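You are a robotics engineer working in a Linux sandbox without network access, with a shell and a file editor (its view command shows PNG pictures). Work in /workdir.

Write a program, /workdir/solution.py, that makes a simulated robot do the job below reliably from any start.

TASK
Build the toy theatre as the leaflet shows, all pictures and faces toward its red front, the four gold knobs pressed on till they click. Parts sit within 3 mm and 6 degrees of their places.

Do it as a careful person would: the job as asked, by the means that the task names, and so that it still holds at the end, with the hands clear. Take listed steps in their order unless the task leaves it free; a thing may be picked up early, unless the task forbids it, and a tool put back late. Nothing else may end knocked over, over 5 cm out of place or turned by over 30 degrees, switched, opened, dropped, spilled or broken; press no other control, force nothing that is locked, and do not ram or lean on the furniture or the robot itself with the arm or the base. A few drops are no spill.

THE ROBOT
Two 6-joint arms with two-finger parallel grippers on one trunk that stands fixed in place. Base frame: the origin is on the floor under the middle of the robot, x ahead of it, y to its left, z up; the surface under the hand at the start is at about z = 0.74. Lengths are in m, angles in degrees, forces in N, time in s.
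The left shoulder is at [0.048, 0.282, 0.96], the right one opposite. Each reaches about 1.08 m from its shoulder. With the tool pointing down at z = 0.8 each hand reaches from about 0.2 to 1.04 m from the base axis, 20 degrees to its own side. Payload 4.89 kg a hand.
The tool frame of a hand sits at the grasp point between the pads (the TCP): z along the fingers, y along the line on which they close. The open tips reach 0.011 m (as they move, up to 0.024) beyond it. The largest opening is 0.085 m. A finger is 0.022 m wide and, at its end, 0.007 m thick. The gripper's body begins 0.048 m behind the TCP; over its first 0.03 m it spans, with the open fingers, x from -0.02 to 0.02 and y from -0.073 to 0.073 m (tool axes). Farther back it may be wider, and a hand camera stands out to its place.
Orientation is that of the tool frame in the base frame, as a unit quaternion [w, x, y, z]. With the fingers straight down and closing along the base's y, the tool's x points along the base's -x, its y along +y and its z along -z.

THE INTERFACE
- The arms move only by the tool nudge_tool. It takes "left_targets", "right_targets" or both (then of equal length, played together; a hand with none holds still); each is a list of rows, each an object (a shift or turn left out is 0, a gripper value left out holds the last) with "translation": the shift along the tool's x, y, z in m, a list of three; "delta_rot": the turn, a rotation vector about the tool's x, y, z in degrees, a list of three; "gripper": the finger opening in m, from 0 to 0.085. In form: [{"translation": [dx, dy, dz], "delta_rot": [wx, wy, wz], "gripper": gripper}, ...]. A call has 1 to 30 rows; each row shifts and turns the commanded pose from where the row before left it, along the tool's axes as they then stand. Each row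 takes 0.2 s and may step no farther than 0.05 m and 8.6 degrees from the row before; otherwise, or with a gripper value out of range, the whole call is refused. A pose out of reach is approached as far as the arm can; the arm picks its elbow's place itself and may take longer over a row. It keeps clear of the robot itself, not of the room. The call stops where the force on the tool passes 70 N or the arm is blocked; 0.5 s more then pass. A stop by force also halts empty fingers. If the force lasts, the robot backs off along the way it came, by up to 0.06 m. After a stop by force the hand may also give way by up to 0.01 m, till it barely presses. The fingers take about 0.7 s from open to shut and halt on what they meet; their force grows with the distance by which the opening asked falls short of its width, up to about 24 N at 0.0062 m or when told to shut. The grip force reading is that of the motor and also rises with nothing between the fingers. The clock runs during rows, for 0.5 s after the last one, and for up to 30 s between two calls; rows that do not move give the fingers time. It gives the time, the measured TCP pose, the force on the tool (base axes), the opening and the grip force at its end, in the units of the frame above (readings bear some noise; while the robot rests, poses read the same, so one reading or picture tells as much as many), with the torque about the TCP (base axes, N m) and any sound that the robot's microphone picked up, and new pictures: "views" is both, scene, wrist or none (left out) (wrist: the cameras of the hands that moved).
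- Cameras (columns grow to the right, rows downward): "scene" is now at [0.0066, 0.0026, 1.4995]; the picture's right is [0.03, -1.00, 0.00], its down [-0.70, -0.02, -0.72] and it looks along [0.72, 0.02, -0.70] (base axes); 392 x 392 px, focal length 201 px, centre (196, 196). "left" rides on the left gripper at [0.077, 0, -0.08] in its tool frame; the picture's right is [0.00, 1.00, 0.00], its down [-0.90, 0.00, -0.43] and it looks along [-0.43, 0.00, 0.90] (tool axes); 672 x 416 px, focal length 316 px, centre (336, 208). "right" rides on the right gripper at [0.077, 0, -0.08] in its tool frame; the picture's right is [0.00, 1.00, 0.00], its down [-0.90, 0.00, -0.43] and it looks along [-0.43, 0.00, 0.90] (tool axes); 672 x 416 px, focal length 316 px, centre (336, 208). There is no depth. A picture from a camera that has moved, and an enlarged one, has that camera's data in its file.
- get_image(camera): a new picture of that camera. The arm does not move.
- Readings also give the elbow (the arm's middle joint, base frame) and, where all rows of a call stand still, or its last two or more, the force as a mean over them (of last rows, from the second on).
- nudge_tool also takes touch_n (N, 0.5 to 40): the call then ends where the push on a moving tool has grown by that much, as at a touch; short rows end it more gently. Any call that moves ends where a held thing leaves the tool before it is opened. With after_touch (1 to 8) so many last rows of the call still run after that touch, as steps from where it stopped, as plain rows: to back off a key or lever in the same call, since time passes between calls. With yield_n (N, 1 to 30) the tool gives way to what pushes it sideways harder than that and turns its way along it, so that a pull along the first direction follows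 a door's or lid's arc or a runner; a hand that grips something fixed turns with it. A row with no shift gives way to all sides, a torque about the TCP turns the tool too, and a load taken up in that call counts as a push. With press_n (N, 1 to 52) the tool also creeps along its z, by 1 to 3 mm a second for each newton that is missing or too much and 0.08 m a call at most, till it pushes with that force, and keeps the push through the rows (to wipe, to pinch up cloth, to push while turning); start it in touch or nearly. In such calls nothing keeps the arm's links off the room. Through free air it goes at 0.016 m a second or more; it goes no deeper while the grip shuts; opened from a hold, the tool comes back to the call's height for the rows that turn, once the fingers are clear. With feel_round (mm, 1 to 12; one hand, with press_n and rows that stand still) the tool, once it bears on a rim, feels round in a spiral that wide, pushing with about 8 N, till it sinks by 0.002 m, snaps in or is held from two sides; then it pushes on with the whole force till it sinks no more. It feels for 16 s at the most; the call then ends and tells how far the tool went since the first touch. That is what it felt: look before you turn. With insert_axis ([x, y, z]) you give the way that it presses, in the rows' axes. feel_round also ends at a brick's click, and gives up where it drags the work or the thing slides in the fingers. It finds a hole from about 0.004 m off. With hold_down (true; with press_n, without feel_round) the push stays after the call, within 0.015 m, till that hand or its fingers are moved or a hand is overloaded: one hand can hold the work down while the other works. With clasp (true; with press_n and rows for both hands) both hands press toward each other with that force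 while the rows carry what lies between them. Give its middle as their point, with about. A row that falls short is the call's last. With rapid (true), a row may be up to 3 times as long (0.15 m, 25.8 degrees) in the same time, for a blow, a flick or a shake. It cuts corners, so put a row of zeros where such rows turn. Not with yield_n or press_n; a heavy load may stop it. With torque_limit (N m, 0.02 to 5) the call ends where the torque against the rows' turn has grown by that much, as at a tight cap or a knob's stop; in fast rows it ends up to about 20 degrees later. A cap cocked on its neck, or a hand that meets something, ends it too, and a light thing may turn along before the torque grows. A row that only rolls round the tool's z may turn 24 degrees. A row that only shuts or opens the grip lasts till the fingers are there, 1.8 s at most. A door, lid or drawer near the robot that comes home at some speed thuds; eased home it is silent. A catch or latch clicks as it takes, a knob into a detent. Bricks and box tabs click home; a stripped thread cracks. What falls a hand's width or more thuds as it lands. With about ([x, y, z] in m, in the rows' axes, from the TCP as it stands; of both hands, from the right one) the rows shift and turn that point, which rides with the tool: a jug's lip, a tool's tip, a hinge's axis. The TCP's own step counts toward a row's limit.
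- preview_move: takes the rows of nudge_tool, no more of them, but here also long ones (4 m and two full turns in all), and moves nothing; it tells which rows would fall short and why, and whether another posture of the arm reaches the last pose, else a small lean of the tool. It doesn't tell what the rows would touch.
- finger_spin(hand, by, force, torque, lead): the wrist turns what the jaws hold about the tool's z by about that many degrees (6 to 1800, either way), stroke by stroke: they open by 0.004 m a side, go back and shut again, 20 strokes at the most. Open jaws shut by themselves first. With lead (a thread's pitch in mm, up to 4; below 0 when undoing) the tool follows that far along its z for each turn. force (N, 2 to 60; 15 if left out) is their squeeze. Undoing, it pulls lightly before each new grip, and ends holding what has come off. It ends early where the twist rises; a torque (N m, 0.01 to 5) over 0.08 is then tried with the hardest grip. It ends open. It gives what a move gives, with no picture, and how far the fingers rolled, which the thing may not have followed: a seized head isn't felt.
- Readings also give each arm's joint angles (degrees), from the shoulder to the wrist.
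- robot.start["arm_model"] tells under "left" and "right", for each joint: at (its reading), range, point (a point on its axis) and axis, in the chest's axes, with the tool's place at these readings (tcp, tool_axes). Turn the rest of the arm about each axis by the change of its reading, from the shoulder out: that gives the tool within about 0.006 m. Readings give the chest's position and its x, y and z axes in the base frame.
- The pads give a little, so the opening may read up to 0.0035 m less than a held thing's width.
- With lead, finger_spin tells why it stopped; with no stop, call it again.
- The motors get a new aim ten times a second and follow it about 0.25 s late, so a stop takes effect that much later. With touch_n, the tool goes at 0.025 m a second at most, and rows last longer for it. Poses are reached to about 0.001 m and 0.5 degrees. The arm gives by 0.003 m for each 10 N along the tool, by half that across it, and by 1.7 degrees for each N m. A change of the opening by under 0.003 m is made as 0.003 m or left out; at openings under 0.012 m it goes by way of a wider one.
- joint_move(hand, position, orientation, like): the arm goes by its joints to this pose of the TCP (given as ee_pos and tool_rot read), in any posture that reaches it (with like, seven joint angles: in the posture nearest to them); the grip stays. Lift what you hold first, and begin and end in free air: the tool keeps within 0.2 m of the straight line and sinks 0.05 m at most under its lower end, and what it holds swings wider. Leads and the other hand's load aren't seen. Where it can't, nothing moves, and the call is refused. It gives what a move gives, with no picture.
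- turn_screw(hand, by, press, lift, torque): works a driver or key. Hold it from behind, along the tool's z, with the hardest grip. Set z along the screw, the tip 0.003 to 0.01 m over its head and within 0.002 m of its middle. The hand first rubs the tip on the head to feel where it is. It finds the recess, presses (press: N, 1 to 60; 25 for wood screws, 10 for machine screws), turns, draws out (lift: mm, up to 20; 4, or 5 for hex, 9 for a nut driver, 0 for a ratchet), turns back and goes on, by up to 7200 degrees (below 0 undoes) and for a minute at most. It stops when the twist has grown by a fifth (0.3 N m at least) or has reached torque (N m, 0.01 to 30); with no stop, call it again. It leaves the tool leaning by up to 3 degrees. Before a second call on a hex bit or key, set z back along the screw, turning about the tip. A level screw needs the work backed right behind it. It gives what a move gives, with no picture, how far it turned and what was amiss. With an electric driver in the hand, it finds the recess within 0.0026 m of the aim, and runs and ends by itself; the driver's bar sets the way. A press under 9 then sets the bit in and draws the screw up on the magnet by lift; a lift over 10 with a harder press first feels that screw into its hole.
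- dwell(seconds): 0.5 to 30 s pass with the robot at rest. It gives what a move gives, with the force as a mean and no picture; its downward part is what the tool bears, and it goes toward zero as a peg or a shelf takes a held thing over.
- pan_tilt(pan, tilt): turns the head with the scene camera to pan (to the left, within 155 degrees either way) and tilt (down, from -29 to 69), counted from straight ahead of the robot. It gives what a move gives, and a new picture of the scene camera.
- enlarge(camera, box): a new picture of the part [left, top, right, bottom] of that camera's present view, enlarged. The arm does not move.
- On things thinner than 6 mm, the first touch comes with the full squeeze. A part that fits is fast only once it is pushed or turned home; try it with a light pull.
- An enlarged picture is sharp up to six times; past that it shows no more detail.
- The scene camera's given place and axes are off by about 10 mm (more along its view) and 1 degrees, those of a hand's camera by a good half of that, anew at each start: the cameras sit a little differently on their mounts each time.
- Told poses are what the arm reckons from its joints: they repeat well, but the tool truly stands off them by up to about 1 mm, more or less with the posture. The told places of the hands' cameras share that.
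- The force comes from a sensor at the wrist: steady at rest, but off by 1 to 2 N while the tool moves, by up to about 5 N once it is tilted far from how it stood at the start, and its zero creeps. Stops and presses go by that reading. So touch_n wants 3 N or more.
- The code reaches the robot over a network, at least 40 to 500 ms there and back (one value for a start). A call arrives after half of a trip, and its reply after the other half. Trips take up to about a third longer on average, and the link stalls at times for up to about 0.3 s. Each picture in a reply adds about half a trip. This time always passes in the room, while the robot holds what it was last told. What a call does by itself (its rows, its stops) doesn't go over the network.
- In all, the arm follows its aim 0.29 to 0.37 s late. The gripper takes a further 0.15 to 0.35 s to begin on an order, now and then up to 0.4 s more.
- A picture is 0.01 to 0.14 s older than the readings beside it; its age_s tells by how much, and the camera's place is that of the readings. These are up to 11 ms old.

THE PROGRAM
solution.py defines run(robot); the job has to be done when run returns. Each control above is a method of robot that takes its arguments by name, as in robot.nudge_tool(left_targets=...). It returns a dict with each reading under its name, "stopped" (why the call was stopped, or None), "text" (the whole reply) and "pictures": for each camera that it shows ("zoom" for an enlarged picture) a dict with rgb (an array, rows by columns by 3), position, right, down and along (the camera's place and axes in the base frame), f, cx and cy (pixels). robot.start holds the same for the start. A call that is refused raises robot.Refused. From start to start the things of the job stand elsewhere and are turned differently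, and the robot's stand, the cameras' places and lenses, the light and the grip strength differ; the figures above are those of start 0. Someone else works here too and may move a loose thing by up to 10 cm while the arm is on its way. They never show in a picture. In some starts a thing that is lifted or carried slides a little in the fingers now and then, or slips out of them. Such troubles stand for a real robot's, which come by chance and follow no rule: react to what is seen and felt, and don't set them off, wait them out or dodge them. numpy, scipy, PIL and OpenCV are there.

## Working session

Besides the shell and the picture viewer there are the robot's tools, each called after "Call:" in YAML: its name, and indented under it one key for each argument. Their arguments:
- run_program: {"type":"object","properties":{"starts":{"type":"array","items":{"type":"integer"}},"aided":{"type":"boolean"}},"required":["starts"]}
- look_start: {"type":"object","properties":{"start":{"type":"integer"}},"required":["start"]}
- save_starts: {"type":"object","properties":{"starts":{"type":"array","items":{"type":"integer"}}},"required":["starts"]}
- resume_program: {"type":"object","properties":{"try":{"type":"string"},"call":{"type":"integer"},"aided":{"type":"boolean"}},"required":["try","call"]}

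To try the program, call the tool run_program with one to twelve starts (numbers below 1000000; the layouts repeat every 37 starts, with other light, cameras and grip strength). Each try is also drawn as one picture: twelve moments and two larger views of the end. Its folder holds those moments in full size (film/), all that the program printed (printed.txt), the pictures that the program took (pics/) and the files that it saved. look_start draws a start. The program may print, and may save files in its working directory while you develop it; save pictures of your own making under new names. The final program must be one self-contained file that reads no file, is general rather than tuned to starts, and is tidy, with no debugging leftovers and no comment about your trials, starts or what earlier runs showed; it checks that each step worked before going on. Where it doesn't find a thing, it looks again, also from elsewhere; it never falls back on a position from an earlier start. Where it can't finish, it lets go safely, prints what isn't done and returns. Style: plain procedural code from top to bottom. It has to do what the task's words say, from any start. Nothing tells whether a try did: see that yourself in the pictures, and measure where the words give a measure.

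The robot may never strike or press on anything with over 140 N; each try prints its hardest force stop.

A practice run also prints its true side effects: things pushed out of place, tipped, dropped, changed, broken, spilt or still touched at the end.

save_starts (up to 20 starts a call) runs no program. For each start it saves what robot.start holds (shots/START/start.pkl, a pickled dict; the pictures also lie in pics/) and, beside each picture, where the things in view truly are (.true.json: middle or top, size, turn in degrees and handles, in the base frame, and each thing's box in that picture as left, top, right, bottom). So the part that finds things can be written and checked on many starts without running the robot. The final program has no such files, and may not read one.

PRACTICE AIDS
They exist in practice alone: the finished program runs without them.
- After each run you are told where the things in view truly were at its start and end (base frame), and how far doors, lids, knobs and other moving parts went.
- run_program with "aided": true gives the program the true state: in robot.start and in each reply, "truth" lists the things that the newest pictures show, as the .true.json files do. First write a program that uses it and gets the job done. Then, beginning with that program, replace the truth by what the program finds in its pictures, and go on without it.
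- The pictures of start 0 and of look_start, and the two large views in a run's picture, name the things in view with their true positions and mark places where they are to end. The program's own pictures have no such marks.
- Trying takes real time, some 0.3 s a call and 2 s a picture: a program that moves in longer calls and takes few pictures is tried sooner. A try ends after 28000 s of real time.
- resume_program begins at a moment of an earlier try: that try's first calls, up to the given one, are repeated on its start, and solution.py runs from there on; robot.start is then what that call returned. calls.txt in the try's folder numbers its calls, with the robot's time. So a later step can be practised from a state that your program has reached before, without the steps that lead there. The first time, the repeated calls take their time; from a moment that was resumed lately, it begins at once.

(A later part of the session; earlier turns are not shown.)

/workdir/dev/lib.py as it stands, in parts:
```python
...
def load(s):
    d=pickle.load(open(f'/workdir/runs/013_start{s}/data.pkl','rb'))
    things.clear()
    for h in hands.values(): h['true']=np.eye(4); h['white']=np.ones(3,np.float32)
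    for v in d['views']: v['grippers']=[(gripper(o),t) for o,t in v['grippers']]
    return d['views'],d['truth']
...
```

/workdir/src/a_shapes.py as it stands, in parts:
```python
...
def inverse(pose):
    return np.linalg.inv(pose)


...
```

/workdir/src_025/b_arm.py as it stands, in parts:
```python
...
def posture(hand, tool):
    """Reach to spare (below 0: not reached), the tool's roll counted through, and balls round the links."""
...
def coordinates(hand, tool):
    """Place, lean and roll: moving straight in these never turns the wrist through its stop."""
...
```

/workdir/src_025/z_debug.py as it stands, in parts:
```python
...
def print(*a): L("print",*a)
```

```bash
cd /workdir; grep -B3 -h "lost what it held" runs/026*/log.txt | grep -vE "print|^--" | cut -c1-190 | awk '/!!/{print; next} {print}' | grep -vE "!! " | head -60; python3 dev/lg.py 026_start55 "front left post|left curtain" | cut -c1-170 | head -90
```

```text
[226 424 30]   look 0.94 [0.6, -0.2, 0.1] [0.2, -0.0, 0.1]
[230 436 30]   grip 4.1 [0.3, -0.5, 0.0]
[234 442 30]    stop: row 6 (right): the held thing left the tool; [] [0.7637, 0.1515, 0.9189] [-0.3, -0.2, -1.0]
[638 1230 115]   look 0.94 [0.1, -0.0, -0.0] [0.1, -0.1, -0.0]
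[641 1242 115]   grip 13.9 [-0.2, 0.4, 0.1]
[647 1255 116]    stop: row 10 (right): the held thing left the tool ['heard: thud'] [0.777, -0.3327, 1.0562] [-0.3, 0.3, -1.4]
[201 423 42]   look 0.90 [-2.3, 2.8, 0.0] [0.0, 0.0, 0.0]
[204 433 42]   grip 20.4 [-0.3, 0.0, 1.1]
[206 437 42]    stop: row 2 (right): the held thing left the tool; [] [1.0235, -0.4402, 0.8329] [-0.3, 0.2, -0.1]
[525 1126 139]   look 0.76 [0.6, 0.7, -0.0] [-0.1, -0.1, 0.3]
[528 1136 139]   grip 4.1 [1.1, 0.2, -0.5]
[534 1148 139]    stop: row 9 (left): the held thing left the tool;  [] [0.7659, 0.1762, 0.8954] [1.4, 0.4, -0.7]
[862 1318 116]  put back right
[862 1318 117]  put down [0.876, -0.204] -98.5 tilt 0.0 lean 18.0
[864 1319 117]    stop: row 2 (right): the held thing left the tool; [] [0.8734, -0.2041, 0.9181] [0.5, 1.2, 0.1]
[291 529 38]   look 0.89 [0.2, 0.3, 0.1] [4.0, 0.0, -0.1]
[295 540 38]   grip 3.9 [-0.1, 0.0, 0.0]
[299 546 38]    stop: row 4 (left): the held thing left the tool;  [] [0.8271, 0.2363, 0.9183] [1.2, -0.1, -0.6]
[765 1477 170]   look 0.95 [-0.4, -0.2, 0.0] [0.0, 0.0, 0.1]
[768 1487 170]   grip 3.9 [0.2, -0.7, 0.9]
[772 1493 170]    stop: row 5 (right): the held thing left the tool; [] [0.5847, -0.0167, 0.9523] [-0.2, -0.1, 0.6]
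[905 1789 245]   look 0.99 [1.2, -1.2, 0.0] [0.0, 0.0, 0.0]
[909 1802 245]   grip 17.9 [0.7, 0.2, 0.4]
[915 1813 245]    stop: row 4 (left): the held thing left the tool;  [] [0.6379, 0.2818, 0.9102] [0.2, 0.5, -0.3]
[393 647 56]   look 0.89 [-1.5, -0.0, 0.2] [-3.2, 0.3, -0.2]
[396 656 56]   grip 4.1 [-0.1, -0.1, 0.7]
[400 662 57]    stop: row 12 (right): the held thing left the tool ['heard: thud'] [0.8185, -0.1885, 1.0705] [0.2, -0.2, 0.0]
[630 1095 152]   look 0.96 [0.1, -0.2, -0.0] [0.0, 0.0, -0.0]
[634 1107 152]   grip 13.9 [-0.1, 0.1, 1.2]
[640 1117 154]    stop: row 5 (right): the held thing left the tool; ['heard: thud'] [0.8253, -0.1723, 1.0796] [-0.5, -0.4, 0.4]
[805 1406 208]   look 0.97 [1.1, 0.1, 0.0] [-0.0, -0.0, 0.1]
[810 1417 208]   grip 4.1 [-0.2, -0.1, 0.7]
[816 1425 208]    stop: row 5 (left): the held thing left the tool;  ['heard: thud'] [0.6203, 0.2172, 0.9593] [0.4, 0.0, 0.2]
# 026_start55 [864 1319 117] end
430 == left curtain
430 plan curtain 2 right lean 12 worth 0.94 w 4
434 look 0.89 -0.8 0.3 0.1| -2.7 -0.1 -0.2|
437 grip 3.9 0.2 0.4 -1.0|
443 carry low point 204.0 204.0 54.0|
447 meas 0.61 off 0.3 -0.5 41.0| -0.2 0.3 0.1| chg -0.6 0.1 -0.3| 0 0.2 0| stage -0.9 0.3 0|
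449 !! insert the right hand does not get to its place
449 print Mishap: the right hand does not get to its place
453 -- look again
456 carry low point 235.0 234.0 234.0|
462 carry low point 237.0|
468 carry low point 235.0|
474 carry low point 234.0|
479 carry low point 234.0|
479 missing |
479 == left curtain
481 carry low point 235.0 54.0|
485 meas 0.60 off 2.0 -2.3 42.8| 0 0.4 0.4| chg -0.8 0.4 -0.1| 0.1 0.3 0| stage -0.4 0.6 0.1|
486 short right 19.7 goal 0.865 0.005 0.894 0.114 -11.706 0.184| at 0.866 0.006 0.914 0.23 -12.63 0|
490 meas 0.92 off -0.5 0.3 0.5| -0.2 0.7 -0.2| chg -0.1 0 -11.9| 0 -0.1 0| stage -0.1 -0.2 0|
491 short right 10.8 goal 0.865 0.005 0.906 0.022 -12.122 0.142| at 0.862 0.005 0.895 -0.175 -10.909 0.576|
493 stop: row 10 (right)F change 0.8668 0.0059 0.9035| 0.3 0.3 -0.4|
494 feel ' [0.0013 0.0017 -0.0005|'] |
496 meas 0.92 off -6.3 -0.5 14.6| 1.0 -0.2 0.1| chg -3.3 0.9 0.8| 0.3 1.5 0| stage 3.1 1.3 0.5|
503 meas 0.88 off -0.4 -0.7 17.4| -0.2 0.4 0.1| chg -0.4 0.2 -0.2| 0 0.3 0| stage 0 -0.2 0|
507 stop: row 10 (right)F change 0.8607 0.004 0.9013| 0.9 0.6 -0.1|
508 feel ' [0.0008 0.0014 -0.0114|'] ' it sank and bears again or is held from two sides; the commanded pose is now the measured one'|
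510 meas 0.93 off -0.1 -0.6 0.6| -0.1 0.1 0.1| chg -1.7 -0.1 -0.9| -0.1 0.9 0| stage 0.1 0.1 0|
510 let go
515 meas 0.94 off -0.4 -0.3 0.4| 0.1 -0.2 0| chg -0.2 0.4 0.4| 0.1 -0.2 0| stage 0.1 0.2 0|
637 == front left post
637 plan post 1 right lean 18 worth 0.68 w 14
641 look 0.88 0.8 0.2 -0.1| 0.2 -0.2 0|
645 grip 14.0 0 0.5 0|
651 short right 7.0 goal 0.895 0.008 0.931 0.12 -17.92 0.384| at 0.894 0.007 0.938 -0.042 -18.059 0.464|
651 carry low point 229.0 229.0 54.0|
652 short right 7.0 goal 0.895 0.008 0.931 0.12 -17.92 0.384| at 0.895 0.008 0.938 0.055 -18.189 0.348|
654 !! insert the post 1 slipped out
654 print Mishap: the post 1 slipped out
658 -- look again
662 carry low point 223.0 227.0 227.0|
668 carry low point 235.0|
674 carry low point 231.0|
680 carry low point 227.0|
685 carry low point 227.0|
685 missing |
685 == front left post
687 short right 7.1 goal 0.895 0.007 0.931 4.765 -17.276 15.421| at 0.895 0.007 0.938 4.009 -17.683 15.358|
687 carry low point 226.0 222.0 54.0|
688 short right 7.1 goal 0.895 0.007 0.931 4.765 -17.276 15.421| at 0.895 0.007 0.938 4.878 -17.8 15.604|
690 !! insert the post 1 slipped out
690 print Mishap: the post 1 slipped out
694 -- look again
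697 carry low point 248.0 252.0 227.0|
703 carry low point 235.0|
709 carry low point 231.0|
715 carry low point 227.0|
720 carry low point 227.0|
720 missing |
720 == front left post
720 put back right
720 put down 0.875 -0.204| -98.4 tilt 0 lean 18.0
722 short right 12.4 goal 0.873 -0.204 0.918 2.066 -17.801 6.622| at 0.875 -0.206 0.93 1.792 -18.687 6.74|
722 carry low point 222.0 41.0|
723 short right 12.2 goal 0.873 -0.204 0.918 2.066 -17.801 6.622| at 0.874 -0.205 0.93 2.137 -19.008 6.624|
723 !! go the right hand fell short
723 print Mishap: the right hand fell short
727 -- look again
730 carry low point 227.0|
736 carry low point 235.0|
742 carry low point 231.0|
748 carry low point 227.0|
753 carry low point 227.0|
753 missing |
753 == front left post
753 put back right
753 put down 0.875 -0.204| -98.3 tilt 0 lean 18.0
755 short right 12.0 goal 0.873 -0.204 0.918 2.1 -17.797 6.73| at 0.873 -0.204 0.93 2.251 -18.318 6.856|
755 carry low point 222.0 41.0|
756 short right 11.9 goal 0.873 -0.204 0.918 2.1 -17.797 6.73| at 0.874 -0.204 0.93 2.068 -18.451 6.392|
756 !! go the right hand fell short
756 print Mishap: the right hand fell short
760 -- look again
763 carry low point 227.0|
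769 carry low point 235.0|
775 carry low point 231.0|
781 carry low point 227.0|
786 carry low point 227.0|
786 missing |
```

View /workdir/runs/026_start55/film.png

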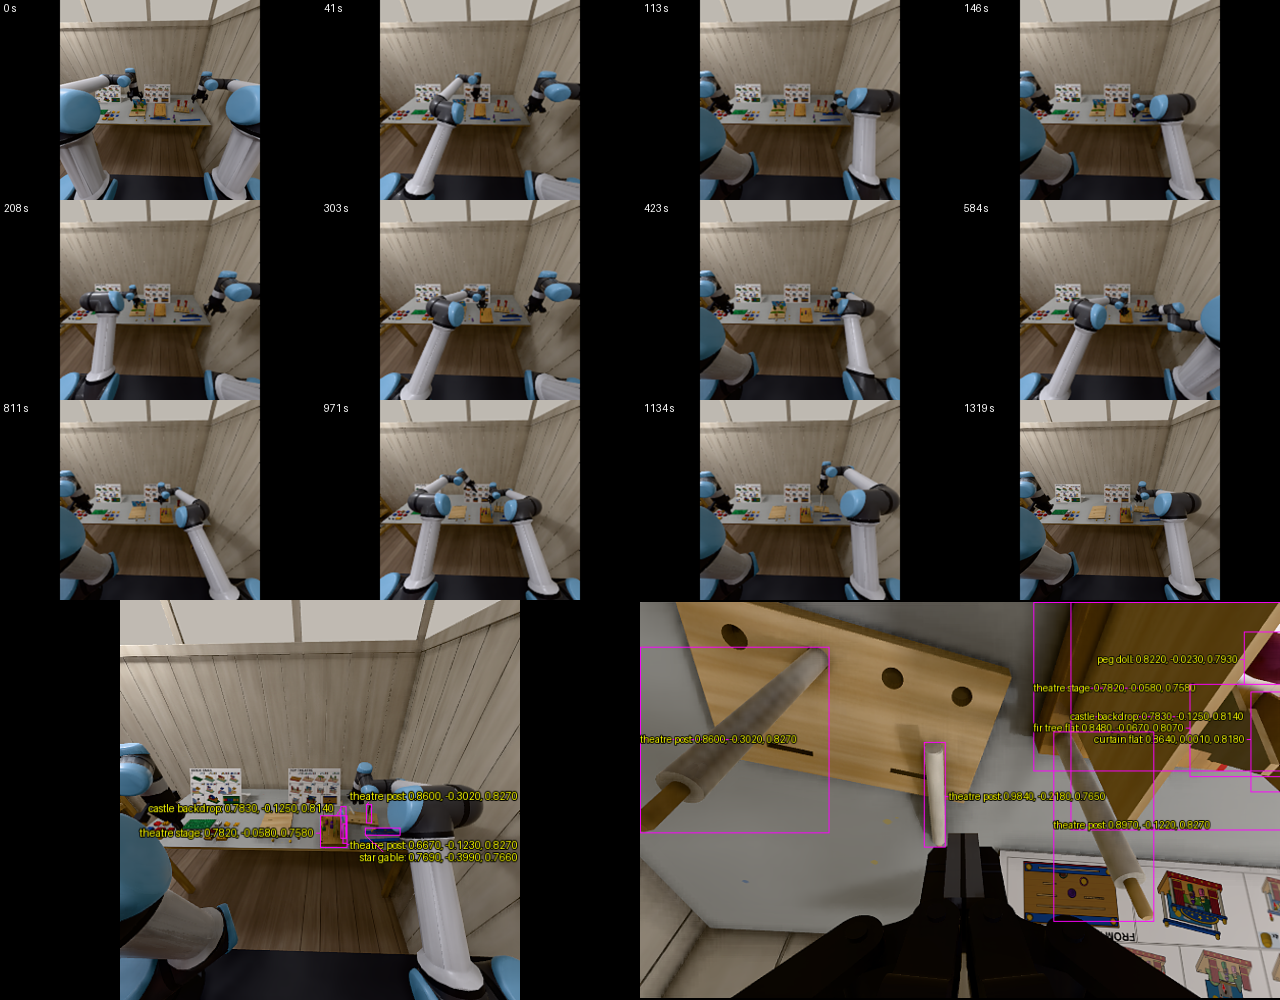

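```bash
cd /workdir/runs/026_start55; ls | grep -vE "^(m|o|s|f|v)[0-9]" ; sed -n '645,656p' calls.txt | cut -c1-400; ls | grep -E "^(m|o|s|v|b)0(4[4-9]|6[3-9]|7[0-3])" | tr '\n' ' '; ls film pics | head -30
```

```text
b0720.pkl
b0753.pkl
b0786.pkl
b0819.pkl
b0852.pkl
b0855.pkl
b0862.pkl
calls.txt
end.pkl
film
film.png
log.txt
pics
printed.txt
solution.py
645 1035.8 s nudge_tool
646 1037.9 s nudge_tool
647 1039.0 s nudge_tool
648 1039.6 s preview_move
649 1043.5 s nudge_tool
650 1044.3 s preview_move
651 1048.6 s nudge_tool
652 1049.5 s nudge_tool
653 1049.7 s preview_move
654 1051.4 s nudge_tool
655 1052.7 s nudge_tool
656 1053.9 s nudge_tool
b0720.pkl m0447.pkl m0485.pkl m0490.pkl m0496.pkl m0630.pkl m0633.pkl m0637.pkl o0447_curtain2.jpg o0485_curtain2.jpg o0490_curtain2.jpg o0496_curtain2.jpg o0630_post2.jpg o0633_post2.jpg o0637_post2.jpg o0641_lookpost1.jpg s0479.pkl s0637.pkl s0685.pkl s0720.pkl v0479.pkl v0685.pkl v0720.pkl film:
00_0s.png
01_41s.png
02_113s.png
03_146s.png
04_208s.png
05_303s.png
06_423s.png
07_584s.png
08_811s.png
09_971s.png
10_1134s.png
11_1319s.png

pics:
000_left.json
000_left.png
000_right.json
000_right.png
000_scene.json
000_scene.png
011_left.json
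011_left.png
014_right.json
014_right.png
017_left.json
017_left.png
021_right.json
021_right.png
024_left.json
```

```bash
cd /workdir; cat > /tmp/a.py <<'E'
exec(open('/workdir/dev/lib.py').read())
for f in ('m0447','m0485','m0490','s0637','s0685','s0720','b0753'):
    S=pickle.load(open(f'/workdir/runs/026_start55/{f}.pkl','rb'))
    for h in hands:
        s=S['hands'][h]; print(f,h,round(s['opening']*1000,1),s['force'],coordinates(h,s['tool']),s['load'], round(posture(h,s['tool'])[0],3))
E
python3 /tmp/a.py; python3 dev/lg.py 026_start55 "front left post" | cut -c1-200 | tail -22; python3 - <<'E'
import cv2,numpy as np
d='/workdir/runs/026_start55/'
a=[cv2.imread(d+'film/'+f) for f in ('07_584s.png','08_811s.png','10_1134s.png','11_1319s.png')]
print(a[0].shape)
cv2.imwrite('/workdir/pics/m.png',np.vstack([np.hstack(a[:2]),np.hstack(a[2:])]))
E
```

```text
m0447 left 0.0 [ 0.6 -0.9 -0.9] [ 0.451  0.56   1.099 -0.115 -0.344 -0.229] None 0.338
m0447 right 3.9 [-0.2  1.1 -0.6] [  0.865   0.005   0.918   0.254 -12.059   0.231] curtain 2 0.04
m0485 left 0.0 [ 0.1 -1.2 -1. ] [ 0.452  0.56   1.102  0.229 -0.    -0.   ] None 0.333
m0485 right 3.9 [ 0.3  0.3 -1.3] [  0.862   0.007   0.92    0.176 -12.059   0.576] curtain 2 0.041
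m0490 left 0.0 [ 0.3 -1.4 -1.4] [ 0.452  0.56   1.103  0.229 -0.     0.   ] None 0.334
m0490 right 3.9 [ 4.9  1.1 15.3] [  0.864   0.004   0.889   0.217 -12.858  -0.115] curtain 2 0.05
s0637 left 0.0 [-0.8 -1.6 -2.4] [  0.624   0.123   1.008 -47.054  -8.603 -79.884] None 0.345
s0637 right 23.7 [ 0.3  1.1 -0.9] [ 0.668 -0.123  0.948  0.002 -0.344  0.573] None 0.21
s0685 left 0.0 [ 0.2 -1.8 -0.9] [ 0.449  0.559  1.1   -0.115  0.229  0.344] None 0.336
s0685 right 6.0 [-0.2  0.3 -1.2] [ 0.451 -0.36   1.099  0.229 -0.115 -0.115] post 1 0.35
s0720 left 0.0 [ 0.5 -1.6 -0.5] [ 0.451  0.56   1.098 -0.229 -0.229 -0.115] None 0.337
s0720 right 6.0 [ 0.7 -0.7 -0.4] [ 0.451 -0.361  1.099  0.115 -0.229  0.344] post 1 0.35
b0753 left 0.0 [ 0.5 -1.3 -0.5] [0.449 0.559 1.101 0.114 0.115 0.115] None 0.336
b0753 right 6.0 [ 0.7  0.  -0.5] [ 0.45  -0.361  1.099  0.115  0.     0.115] post 1 0.349
852 put back right
852 put down 0.876 -0.204| -98.5 tilt 0 lean 18.0
854 short right 11.8 goal 0.874 -0.204 0.918 2.039 -17.804 6.532| at 0.875 -0.204 0.93 1.822 -17.878 6.501|
854 carry low point 222.0 41.0|
855 short right 11.4 goal 0.874 -0.204 0.918 2.039 -17.804 6.532| at 0.874 -0.204 0.929 2.195 -18.67 6.392|
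855 !! go the right hand fell short
855 print Mishap: the right hand fell short
855 put back right
855 put down 0.876 -0.204| -98.5 tilt 0 lean 18.0
857 short right 11.3 goal 0.874 -0.204 0.918 2.039 -17.804 6.532| at 0.875 -0.203 0.929 1.959 -18.57 6.392|
857 carry low point 41.0|
858 stop: row 2 (right)F passed  0.876 -0.204 0.9294| -0.9 0.2 4.5|
858 short right 11.6 goal 0.874 -0.204 0.918 2.039 -17.804 6.532| at 0.876 -0.204 0.929 1.968 -18.094 6.617|
858 !! go stopped in row 2 (right hand)F passed its limit at 74 N (the readings are from after the stop); the commanded pose is now the measured one
858 print Mishap: stopped in row 2 (right hand)F passed its limit at 74 N (the readings are from after the stop); the commanded pose is now the measured one
862 put back right
862 put down 0.876 -0.204| -98.5 tilt 0 lean 18.0
864 stop: row 2 (right): the held thing left the tool; 0.8734 -0.2041 0.9181| 0.5 1.2 0.1|
864 !! send the right hand lost what it held
864 print Mishap: the right hand lost what it held
864 print Not done: front left post front right post back bar gable back left knob back right knob front left knob front right knob
864 end
(400, 640, 3)
```

View /workdir/pics/m.png

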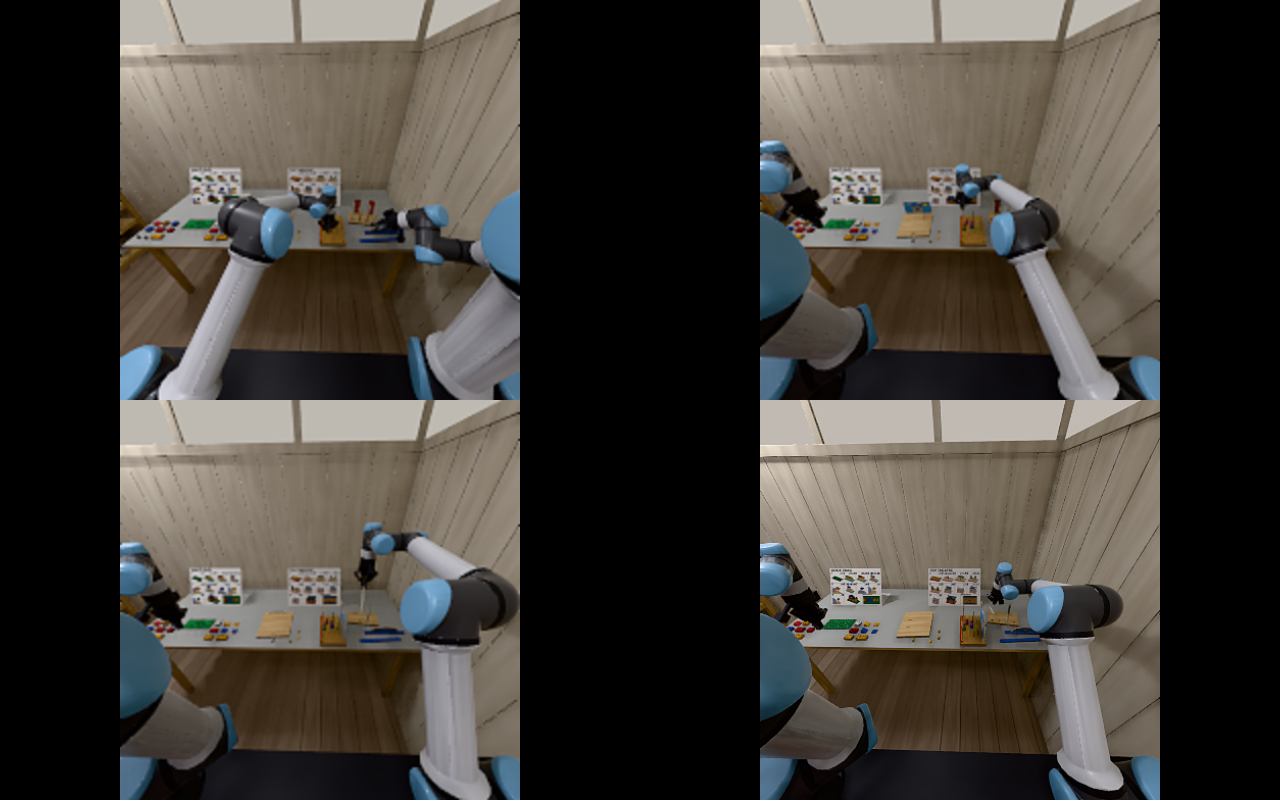

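```bash
cd /workdir; python3 dev/lg.py 026_start75 "knob" | grep -vE "meas|carry|let go|print" | sed -n '1,50p' | cut -c1-150; python3 dev/lg.py 026_start75 "back right post" | sed -n '1,22p'| cut -c1-150; grep -h "not where it was" runs/02[0-4]*/log.txt | grep '!!' | cut -c1-100; cat > /tmp/a.py <<'E'
exec(open('/workdir/dev/lib.py').read())
for d in sorted(glob.glob('/workdir/runs/026*')):
    S=pickle.load(open(sorted(glob.glob(d+'/s0*.pkl'))[0],'rb')); T=S['link']['table']
    print(d[-2:],'edge',round(T[0,3],2),{n[0]+n[-1]:int((inverse(T)@S['things'][n]['pose'])[1,3]*100) for n in S['things'] if not S['things'][n].get('on') and n!='other work'})
E
python3 /tmp/a.py
```

```text
# 026_start75 [1347 2625 403] end
860 == back left knob
860 plan knob 2 right lean 0 worth 0.75 w 18
866 look 1.00 0.4 -0.3 0| 0 0 0|
870 grip 17.9 -0.2 -0.4 0.6|
897 stop: row 12 (right)F change 0.6849 0.074 0.9462| -0.7 -0.2 2.2|
899 stop:  'heard: snap'| 0.6863 0.0747 0.944| -0.1 -0.1 23.6|
901 == back right knob
901 plan knob 1 left lean 18 worth 0.67 w 18
905 look 0.99 1.2 -1.2 0| 0 0 0|
909 grip 17.9 0.7 0.2 0.4|
915 stop: row 4 (left): the held thing left the tool;  0.6379 0.2818 0.9102| 0.2 0.5 -0.3|
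915 !! send the left hand lost what it held
916 stop:  'heard: thud thud thud thud'| 0.6379 0.2818 0.9102| 0.3 0.3 0.1|
919 -- look again
945 search knob 1 6v 0.69 0.586 0.253 0.747| up -0.06 -0.23 -0.97|
967 search knob 1 12v 1.35 0.585 0.254 0.75| up 0.02 -0.28 0.96|
989 search knob 1 18v 1.57 0.586 0.253 0.751| up 0.01 -0.01 1.0|
989 enter knob 1 {'fallen': False} 0.586 0.253 0.75| up 0 0 1.0| low 0 None
989 missing |
989 == back right knob
989 plan knob 4 left lean 18 worth 0.67 w 18
993 look 1.00 0.6 -0.6 0| 0 0 0|
998 grip 17.6 0.6 0.4 0.3|
1026 stop: row 11 (left)F changed 0.9105 0.0758 0.9467| 0.8 0.4 1.6|
1027 stop:  'heard: snap'| 0.9112 0.0753 0.9444| 0.2 0.7 14.4|
1029 == front left knob
1029 plan knob 1 left lean 0 worth 0.45 w 18
1035 look 0.95 0 0.9 0| 0 0 0|
1039 grip 17.9 0 0 0.6|
1065 stop: row 12 (left)F changed 0.6838 -0.058 0.9468| 0 0.2 2.0|
1066 stop:  'heard: snap'| 0.6848 -0.0583 0.9446| 0.2 0.7 15.0|
1068 == front right knob
1068 plan knob 3 right lean 18 worth 0.67 w 18
1074 !! look_at the knob 3 is not where it was
1078 -- look again
1104 search knob 3 6v 0.46 0.782 -0.117 0.869| up 0.81 0.04 0.59|
1126 search knob 3 12v 0.49 0.899 -0.073 0.75| up -0.68 0.69 -0.26|
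1149 search knob 3 18v 0.50 0.899 -0.074 0.75| up -0.65 0.76 -0.02|
1171 search knob 3 24v 0.83 0.786 -0.028 0.774| up -0.67 -0.74 0.02|
1194 search knob 3 24v 0.90 0.881 0.057 0.772| up 0.18 0.98 -0.12|
1217 search knob 3 24v 0.94 0.885 0.061 0.763| up 0.19 0.93 -0.3|
1217 enter knob 3 {'fallen': True} 0.884 0.06 0.766| up 0.96 0 -0.28| low 16.8 None
1217 missing |
1217 == front right knob
1217 take up knob 3
1217 rake knob 3
1217 !! plan_raking no hand can get at the knob 3 where it lies
1219 -- look again
1243 missing |
# 026_start75 [1347 2625 403] end
550 == back right post
550 plan post 1 left lean 18 worth 0.54 w 14
556 look 0.97 0.8 0.5 0| 0 0.2 0|
561 grip 14.0 1.1 0.3 -0.3|
565 carry low point 154.0 154.0 54.0|
571 meas 0.68 off -0.5 0.4 48.8| 0.3 0.2 0| chg -0.7 -0.4 1.0| 0.1 0.2 -0.1| stage 0 0.4 -0.2|
575 meas 0.46 off -0.4 0.1 22.5| -0.2 0.3 0| chg -0.8 -0.2 0.8| 0.1 0.2 0.1| stage 0 0.3 0|
578 meas 0.62 off -14.3 -2.6 12.1| 0.2 0.1 0| chg -11.8 -10.3 12.5| 0.4 0.2 -0.2| stage -0.3 -0.6 0|
578 let go
582 meas 0.65 off -13.9 -3.8 0| 1.0 0.1 0| chg 0.3 0 0| 0.9 0.6 0.4| stage 0.2 -0.1 0|
587 meas 0.65 off -15.0 -3.3 -0.3| -2.5 -1.4 0| chg -1.0 -0.2 -0.3| -1.5 -2.5 0.3| stage 0 -0.2 0|
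592 meas 0.67 off -14.2 -1.3 8.6| 1.1 -0.3 0| chg -1.4 2.1 8.6| 1.2 0.2 2.8| stage -0.1 0.2 0|
592 !! check_seated the post 1 does not sit right
592 print Mishap: the post 1 does not sit right
596 -- look again
624 search post 1 6v 0.63 0.658 0 0.745| up 0.22 -0.98 0.01|
646 search post 1 12v 0.91 0.914 0.074 0.828| up 0 0 1.0|
668 search post 1 18v 1.20 0.915 0.075 0.828| up 0 0 1.0|
668 meas 0.79 off 0.5 0.8 0.4| 0.3 -0.2 0| chg 0.1 0 0.3| 0 0 -0.6| stage 0.1 -0.1 -0.1|
668 enter post 1 {'on': 'stage' 'seat': 'back right post' 'done': True} 0.915 0.075 0.828| up 0 0 1.0| low 6.4 None
668 missing |
[478 989 78] !! measure the stage is not where it was
[502 1035 83] !! measure the stage is not where it was
[396 616 53] !! look_at the backdrop is not where it was
[761 1121 114] !! look_at the gable is not where it was
[811 1366 281] !! look_at the post 1 is not where it was
[1060 1879 463] !! look_at the post 1 is not where it was
[1171 2098 533] !! look_at the post 1 is not where it was
[1251 2254 585] !! look_at the post 1 is not where it was
[1329 2411 634] !! look_at the post 1 is not where it was
[1407 2565 683] !! look_at the post 1 is not where it was
[1485 2728 736] !! look_at the post 1 is not where it was
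[1541 2832 769] !! look_at the post 1 is not where it was
[1619 2994 829] !! look_at the post 1 is not where it was
[315 590 97] !! look_at the apple tree is not where it was
51 edge 0.54 {'se': 24, 'lt': 47, 'lk': 26, 'rk': 28, 'ge': 6, 'br': 8, 'gl': 12, 'wd': 14, 'qn': 42, 'k1': 8, 'k2': 5, 'k3': 9, 'k4': 4}
53 edge 0.63 {'se': 25, 'lt': 46, 'lk': 25, 'rk': 32, 'ge': 5, 'br': 14, 'gl': 14, 'wd': 39, 'qn': 26, 'k1': 2, 'k2': 5, 'k3': 7, 'k4': 7}
55 edge 0.64 {'se': 25, 'lt': 42, 'lk': 24, 'rk': 26, 'ge': 8, 'br': 6, 'gl': 3, 'wd': 10, 'qn': 24, 'k1': 9, 'k2': 4, 'k3': 13, 'k4': 5}
56 edge 0.49 {'se': 29, 'lt': 45, 'lk': 27, 'rk': 33, 'ge': 9, 'br': 5, 'gl': 10, 'wd': 20, 'qn': 24, 'k1': 10, 'k2': 9, 'k3': 2, 'k4': 7}
74 edge 0.49 {'se': 22, 'lt': 44, 'lk': 25, 'rk': 26, 'ge': 7, 'br': 7, 'gl': 38, 'wd': 14, 'qn': 14, 'k1': 5, 'k2': 5, 'k3': 6, 'k4': 8}
75 edge 0.54 {'se': 26, 'lt': 42, 'lk': 26, 'rk': 26, 'ge': 4, 'br': 7, 'gl': 19, 'wd': 14, 'qn': 29, 'k1': 10, 'k2': 8, 'k3': 5, 'k4': 7}
76 edge 0.64 {'se': 25, 'lt': 46, 'lk': 23, 'rk': 31, 'ge': 8, 'br': 6, 'gl': 27, 'wd': 19, 'qn': 12, 'k1': 3, 'k2': 9, 'k3': 6, 'k4': 4}
77 edge 0.59 {'se': 25, 'lt': 44, 'lk': 26, 'rk': 29, 'ge': 6, 'br': 8, 'gl': 29, 'wd': 20, 'qn': 13, 'k1': 19, 'k2': 3, 'k3': 7, 'k4': 10}
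```

```bash
cd /workdir; python3 - <<'E'
import cv2,numpy as np
a=[cv2.imread('/workdir/runs/'+f) for f in ('026_start75/o0575_post1.jpg','026_start75/o0578_post1.jpg','026_start55/o0447_curtain2.jpg')]
cv2.imwrite('/workdir/pics/m.png',np.vstack(a))
E
```

```text
(no output)
```

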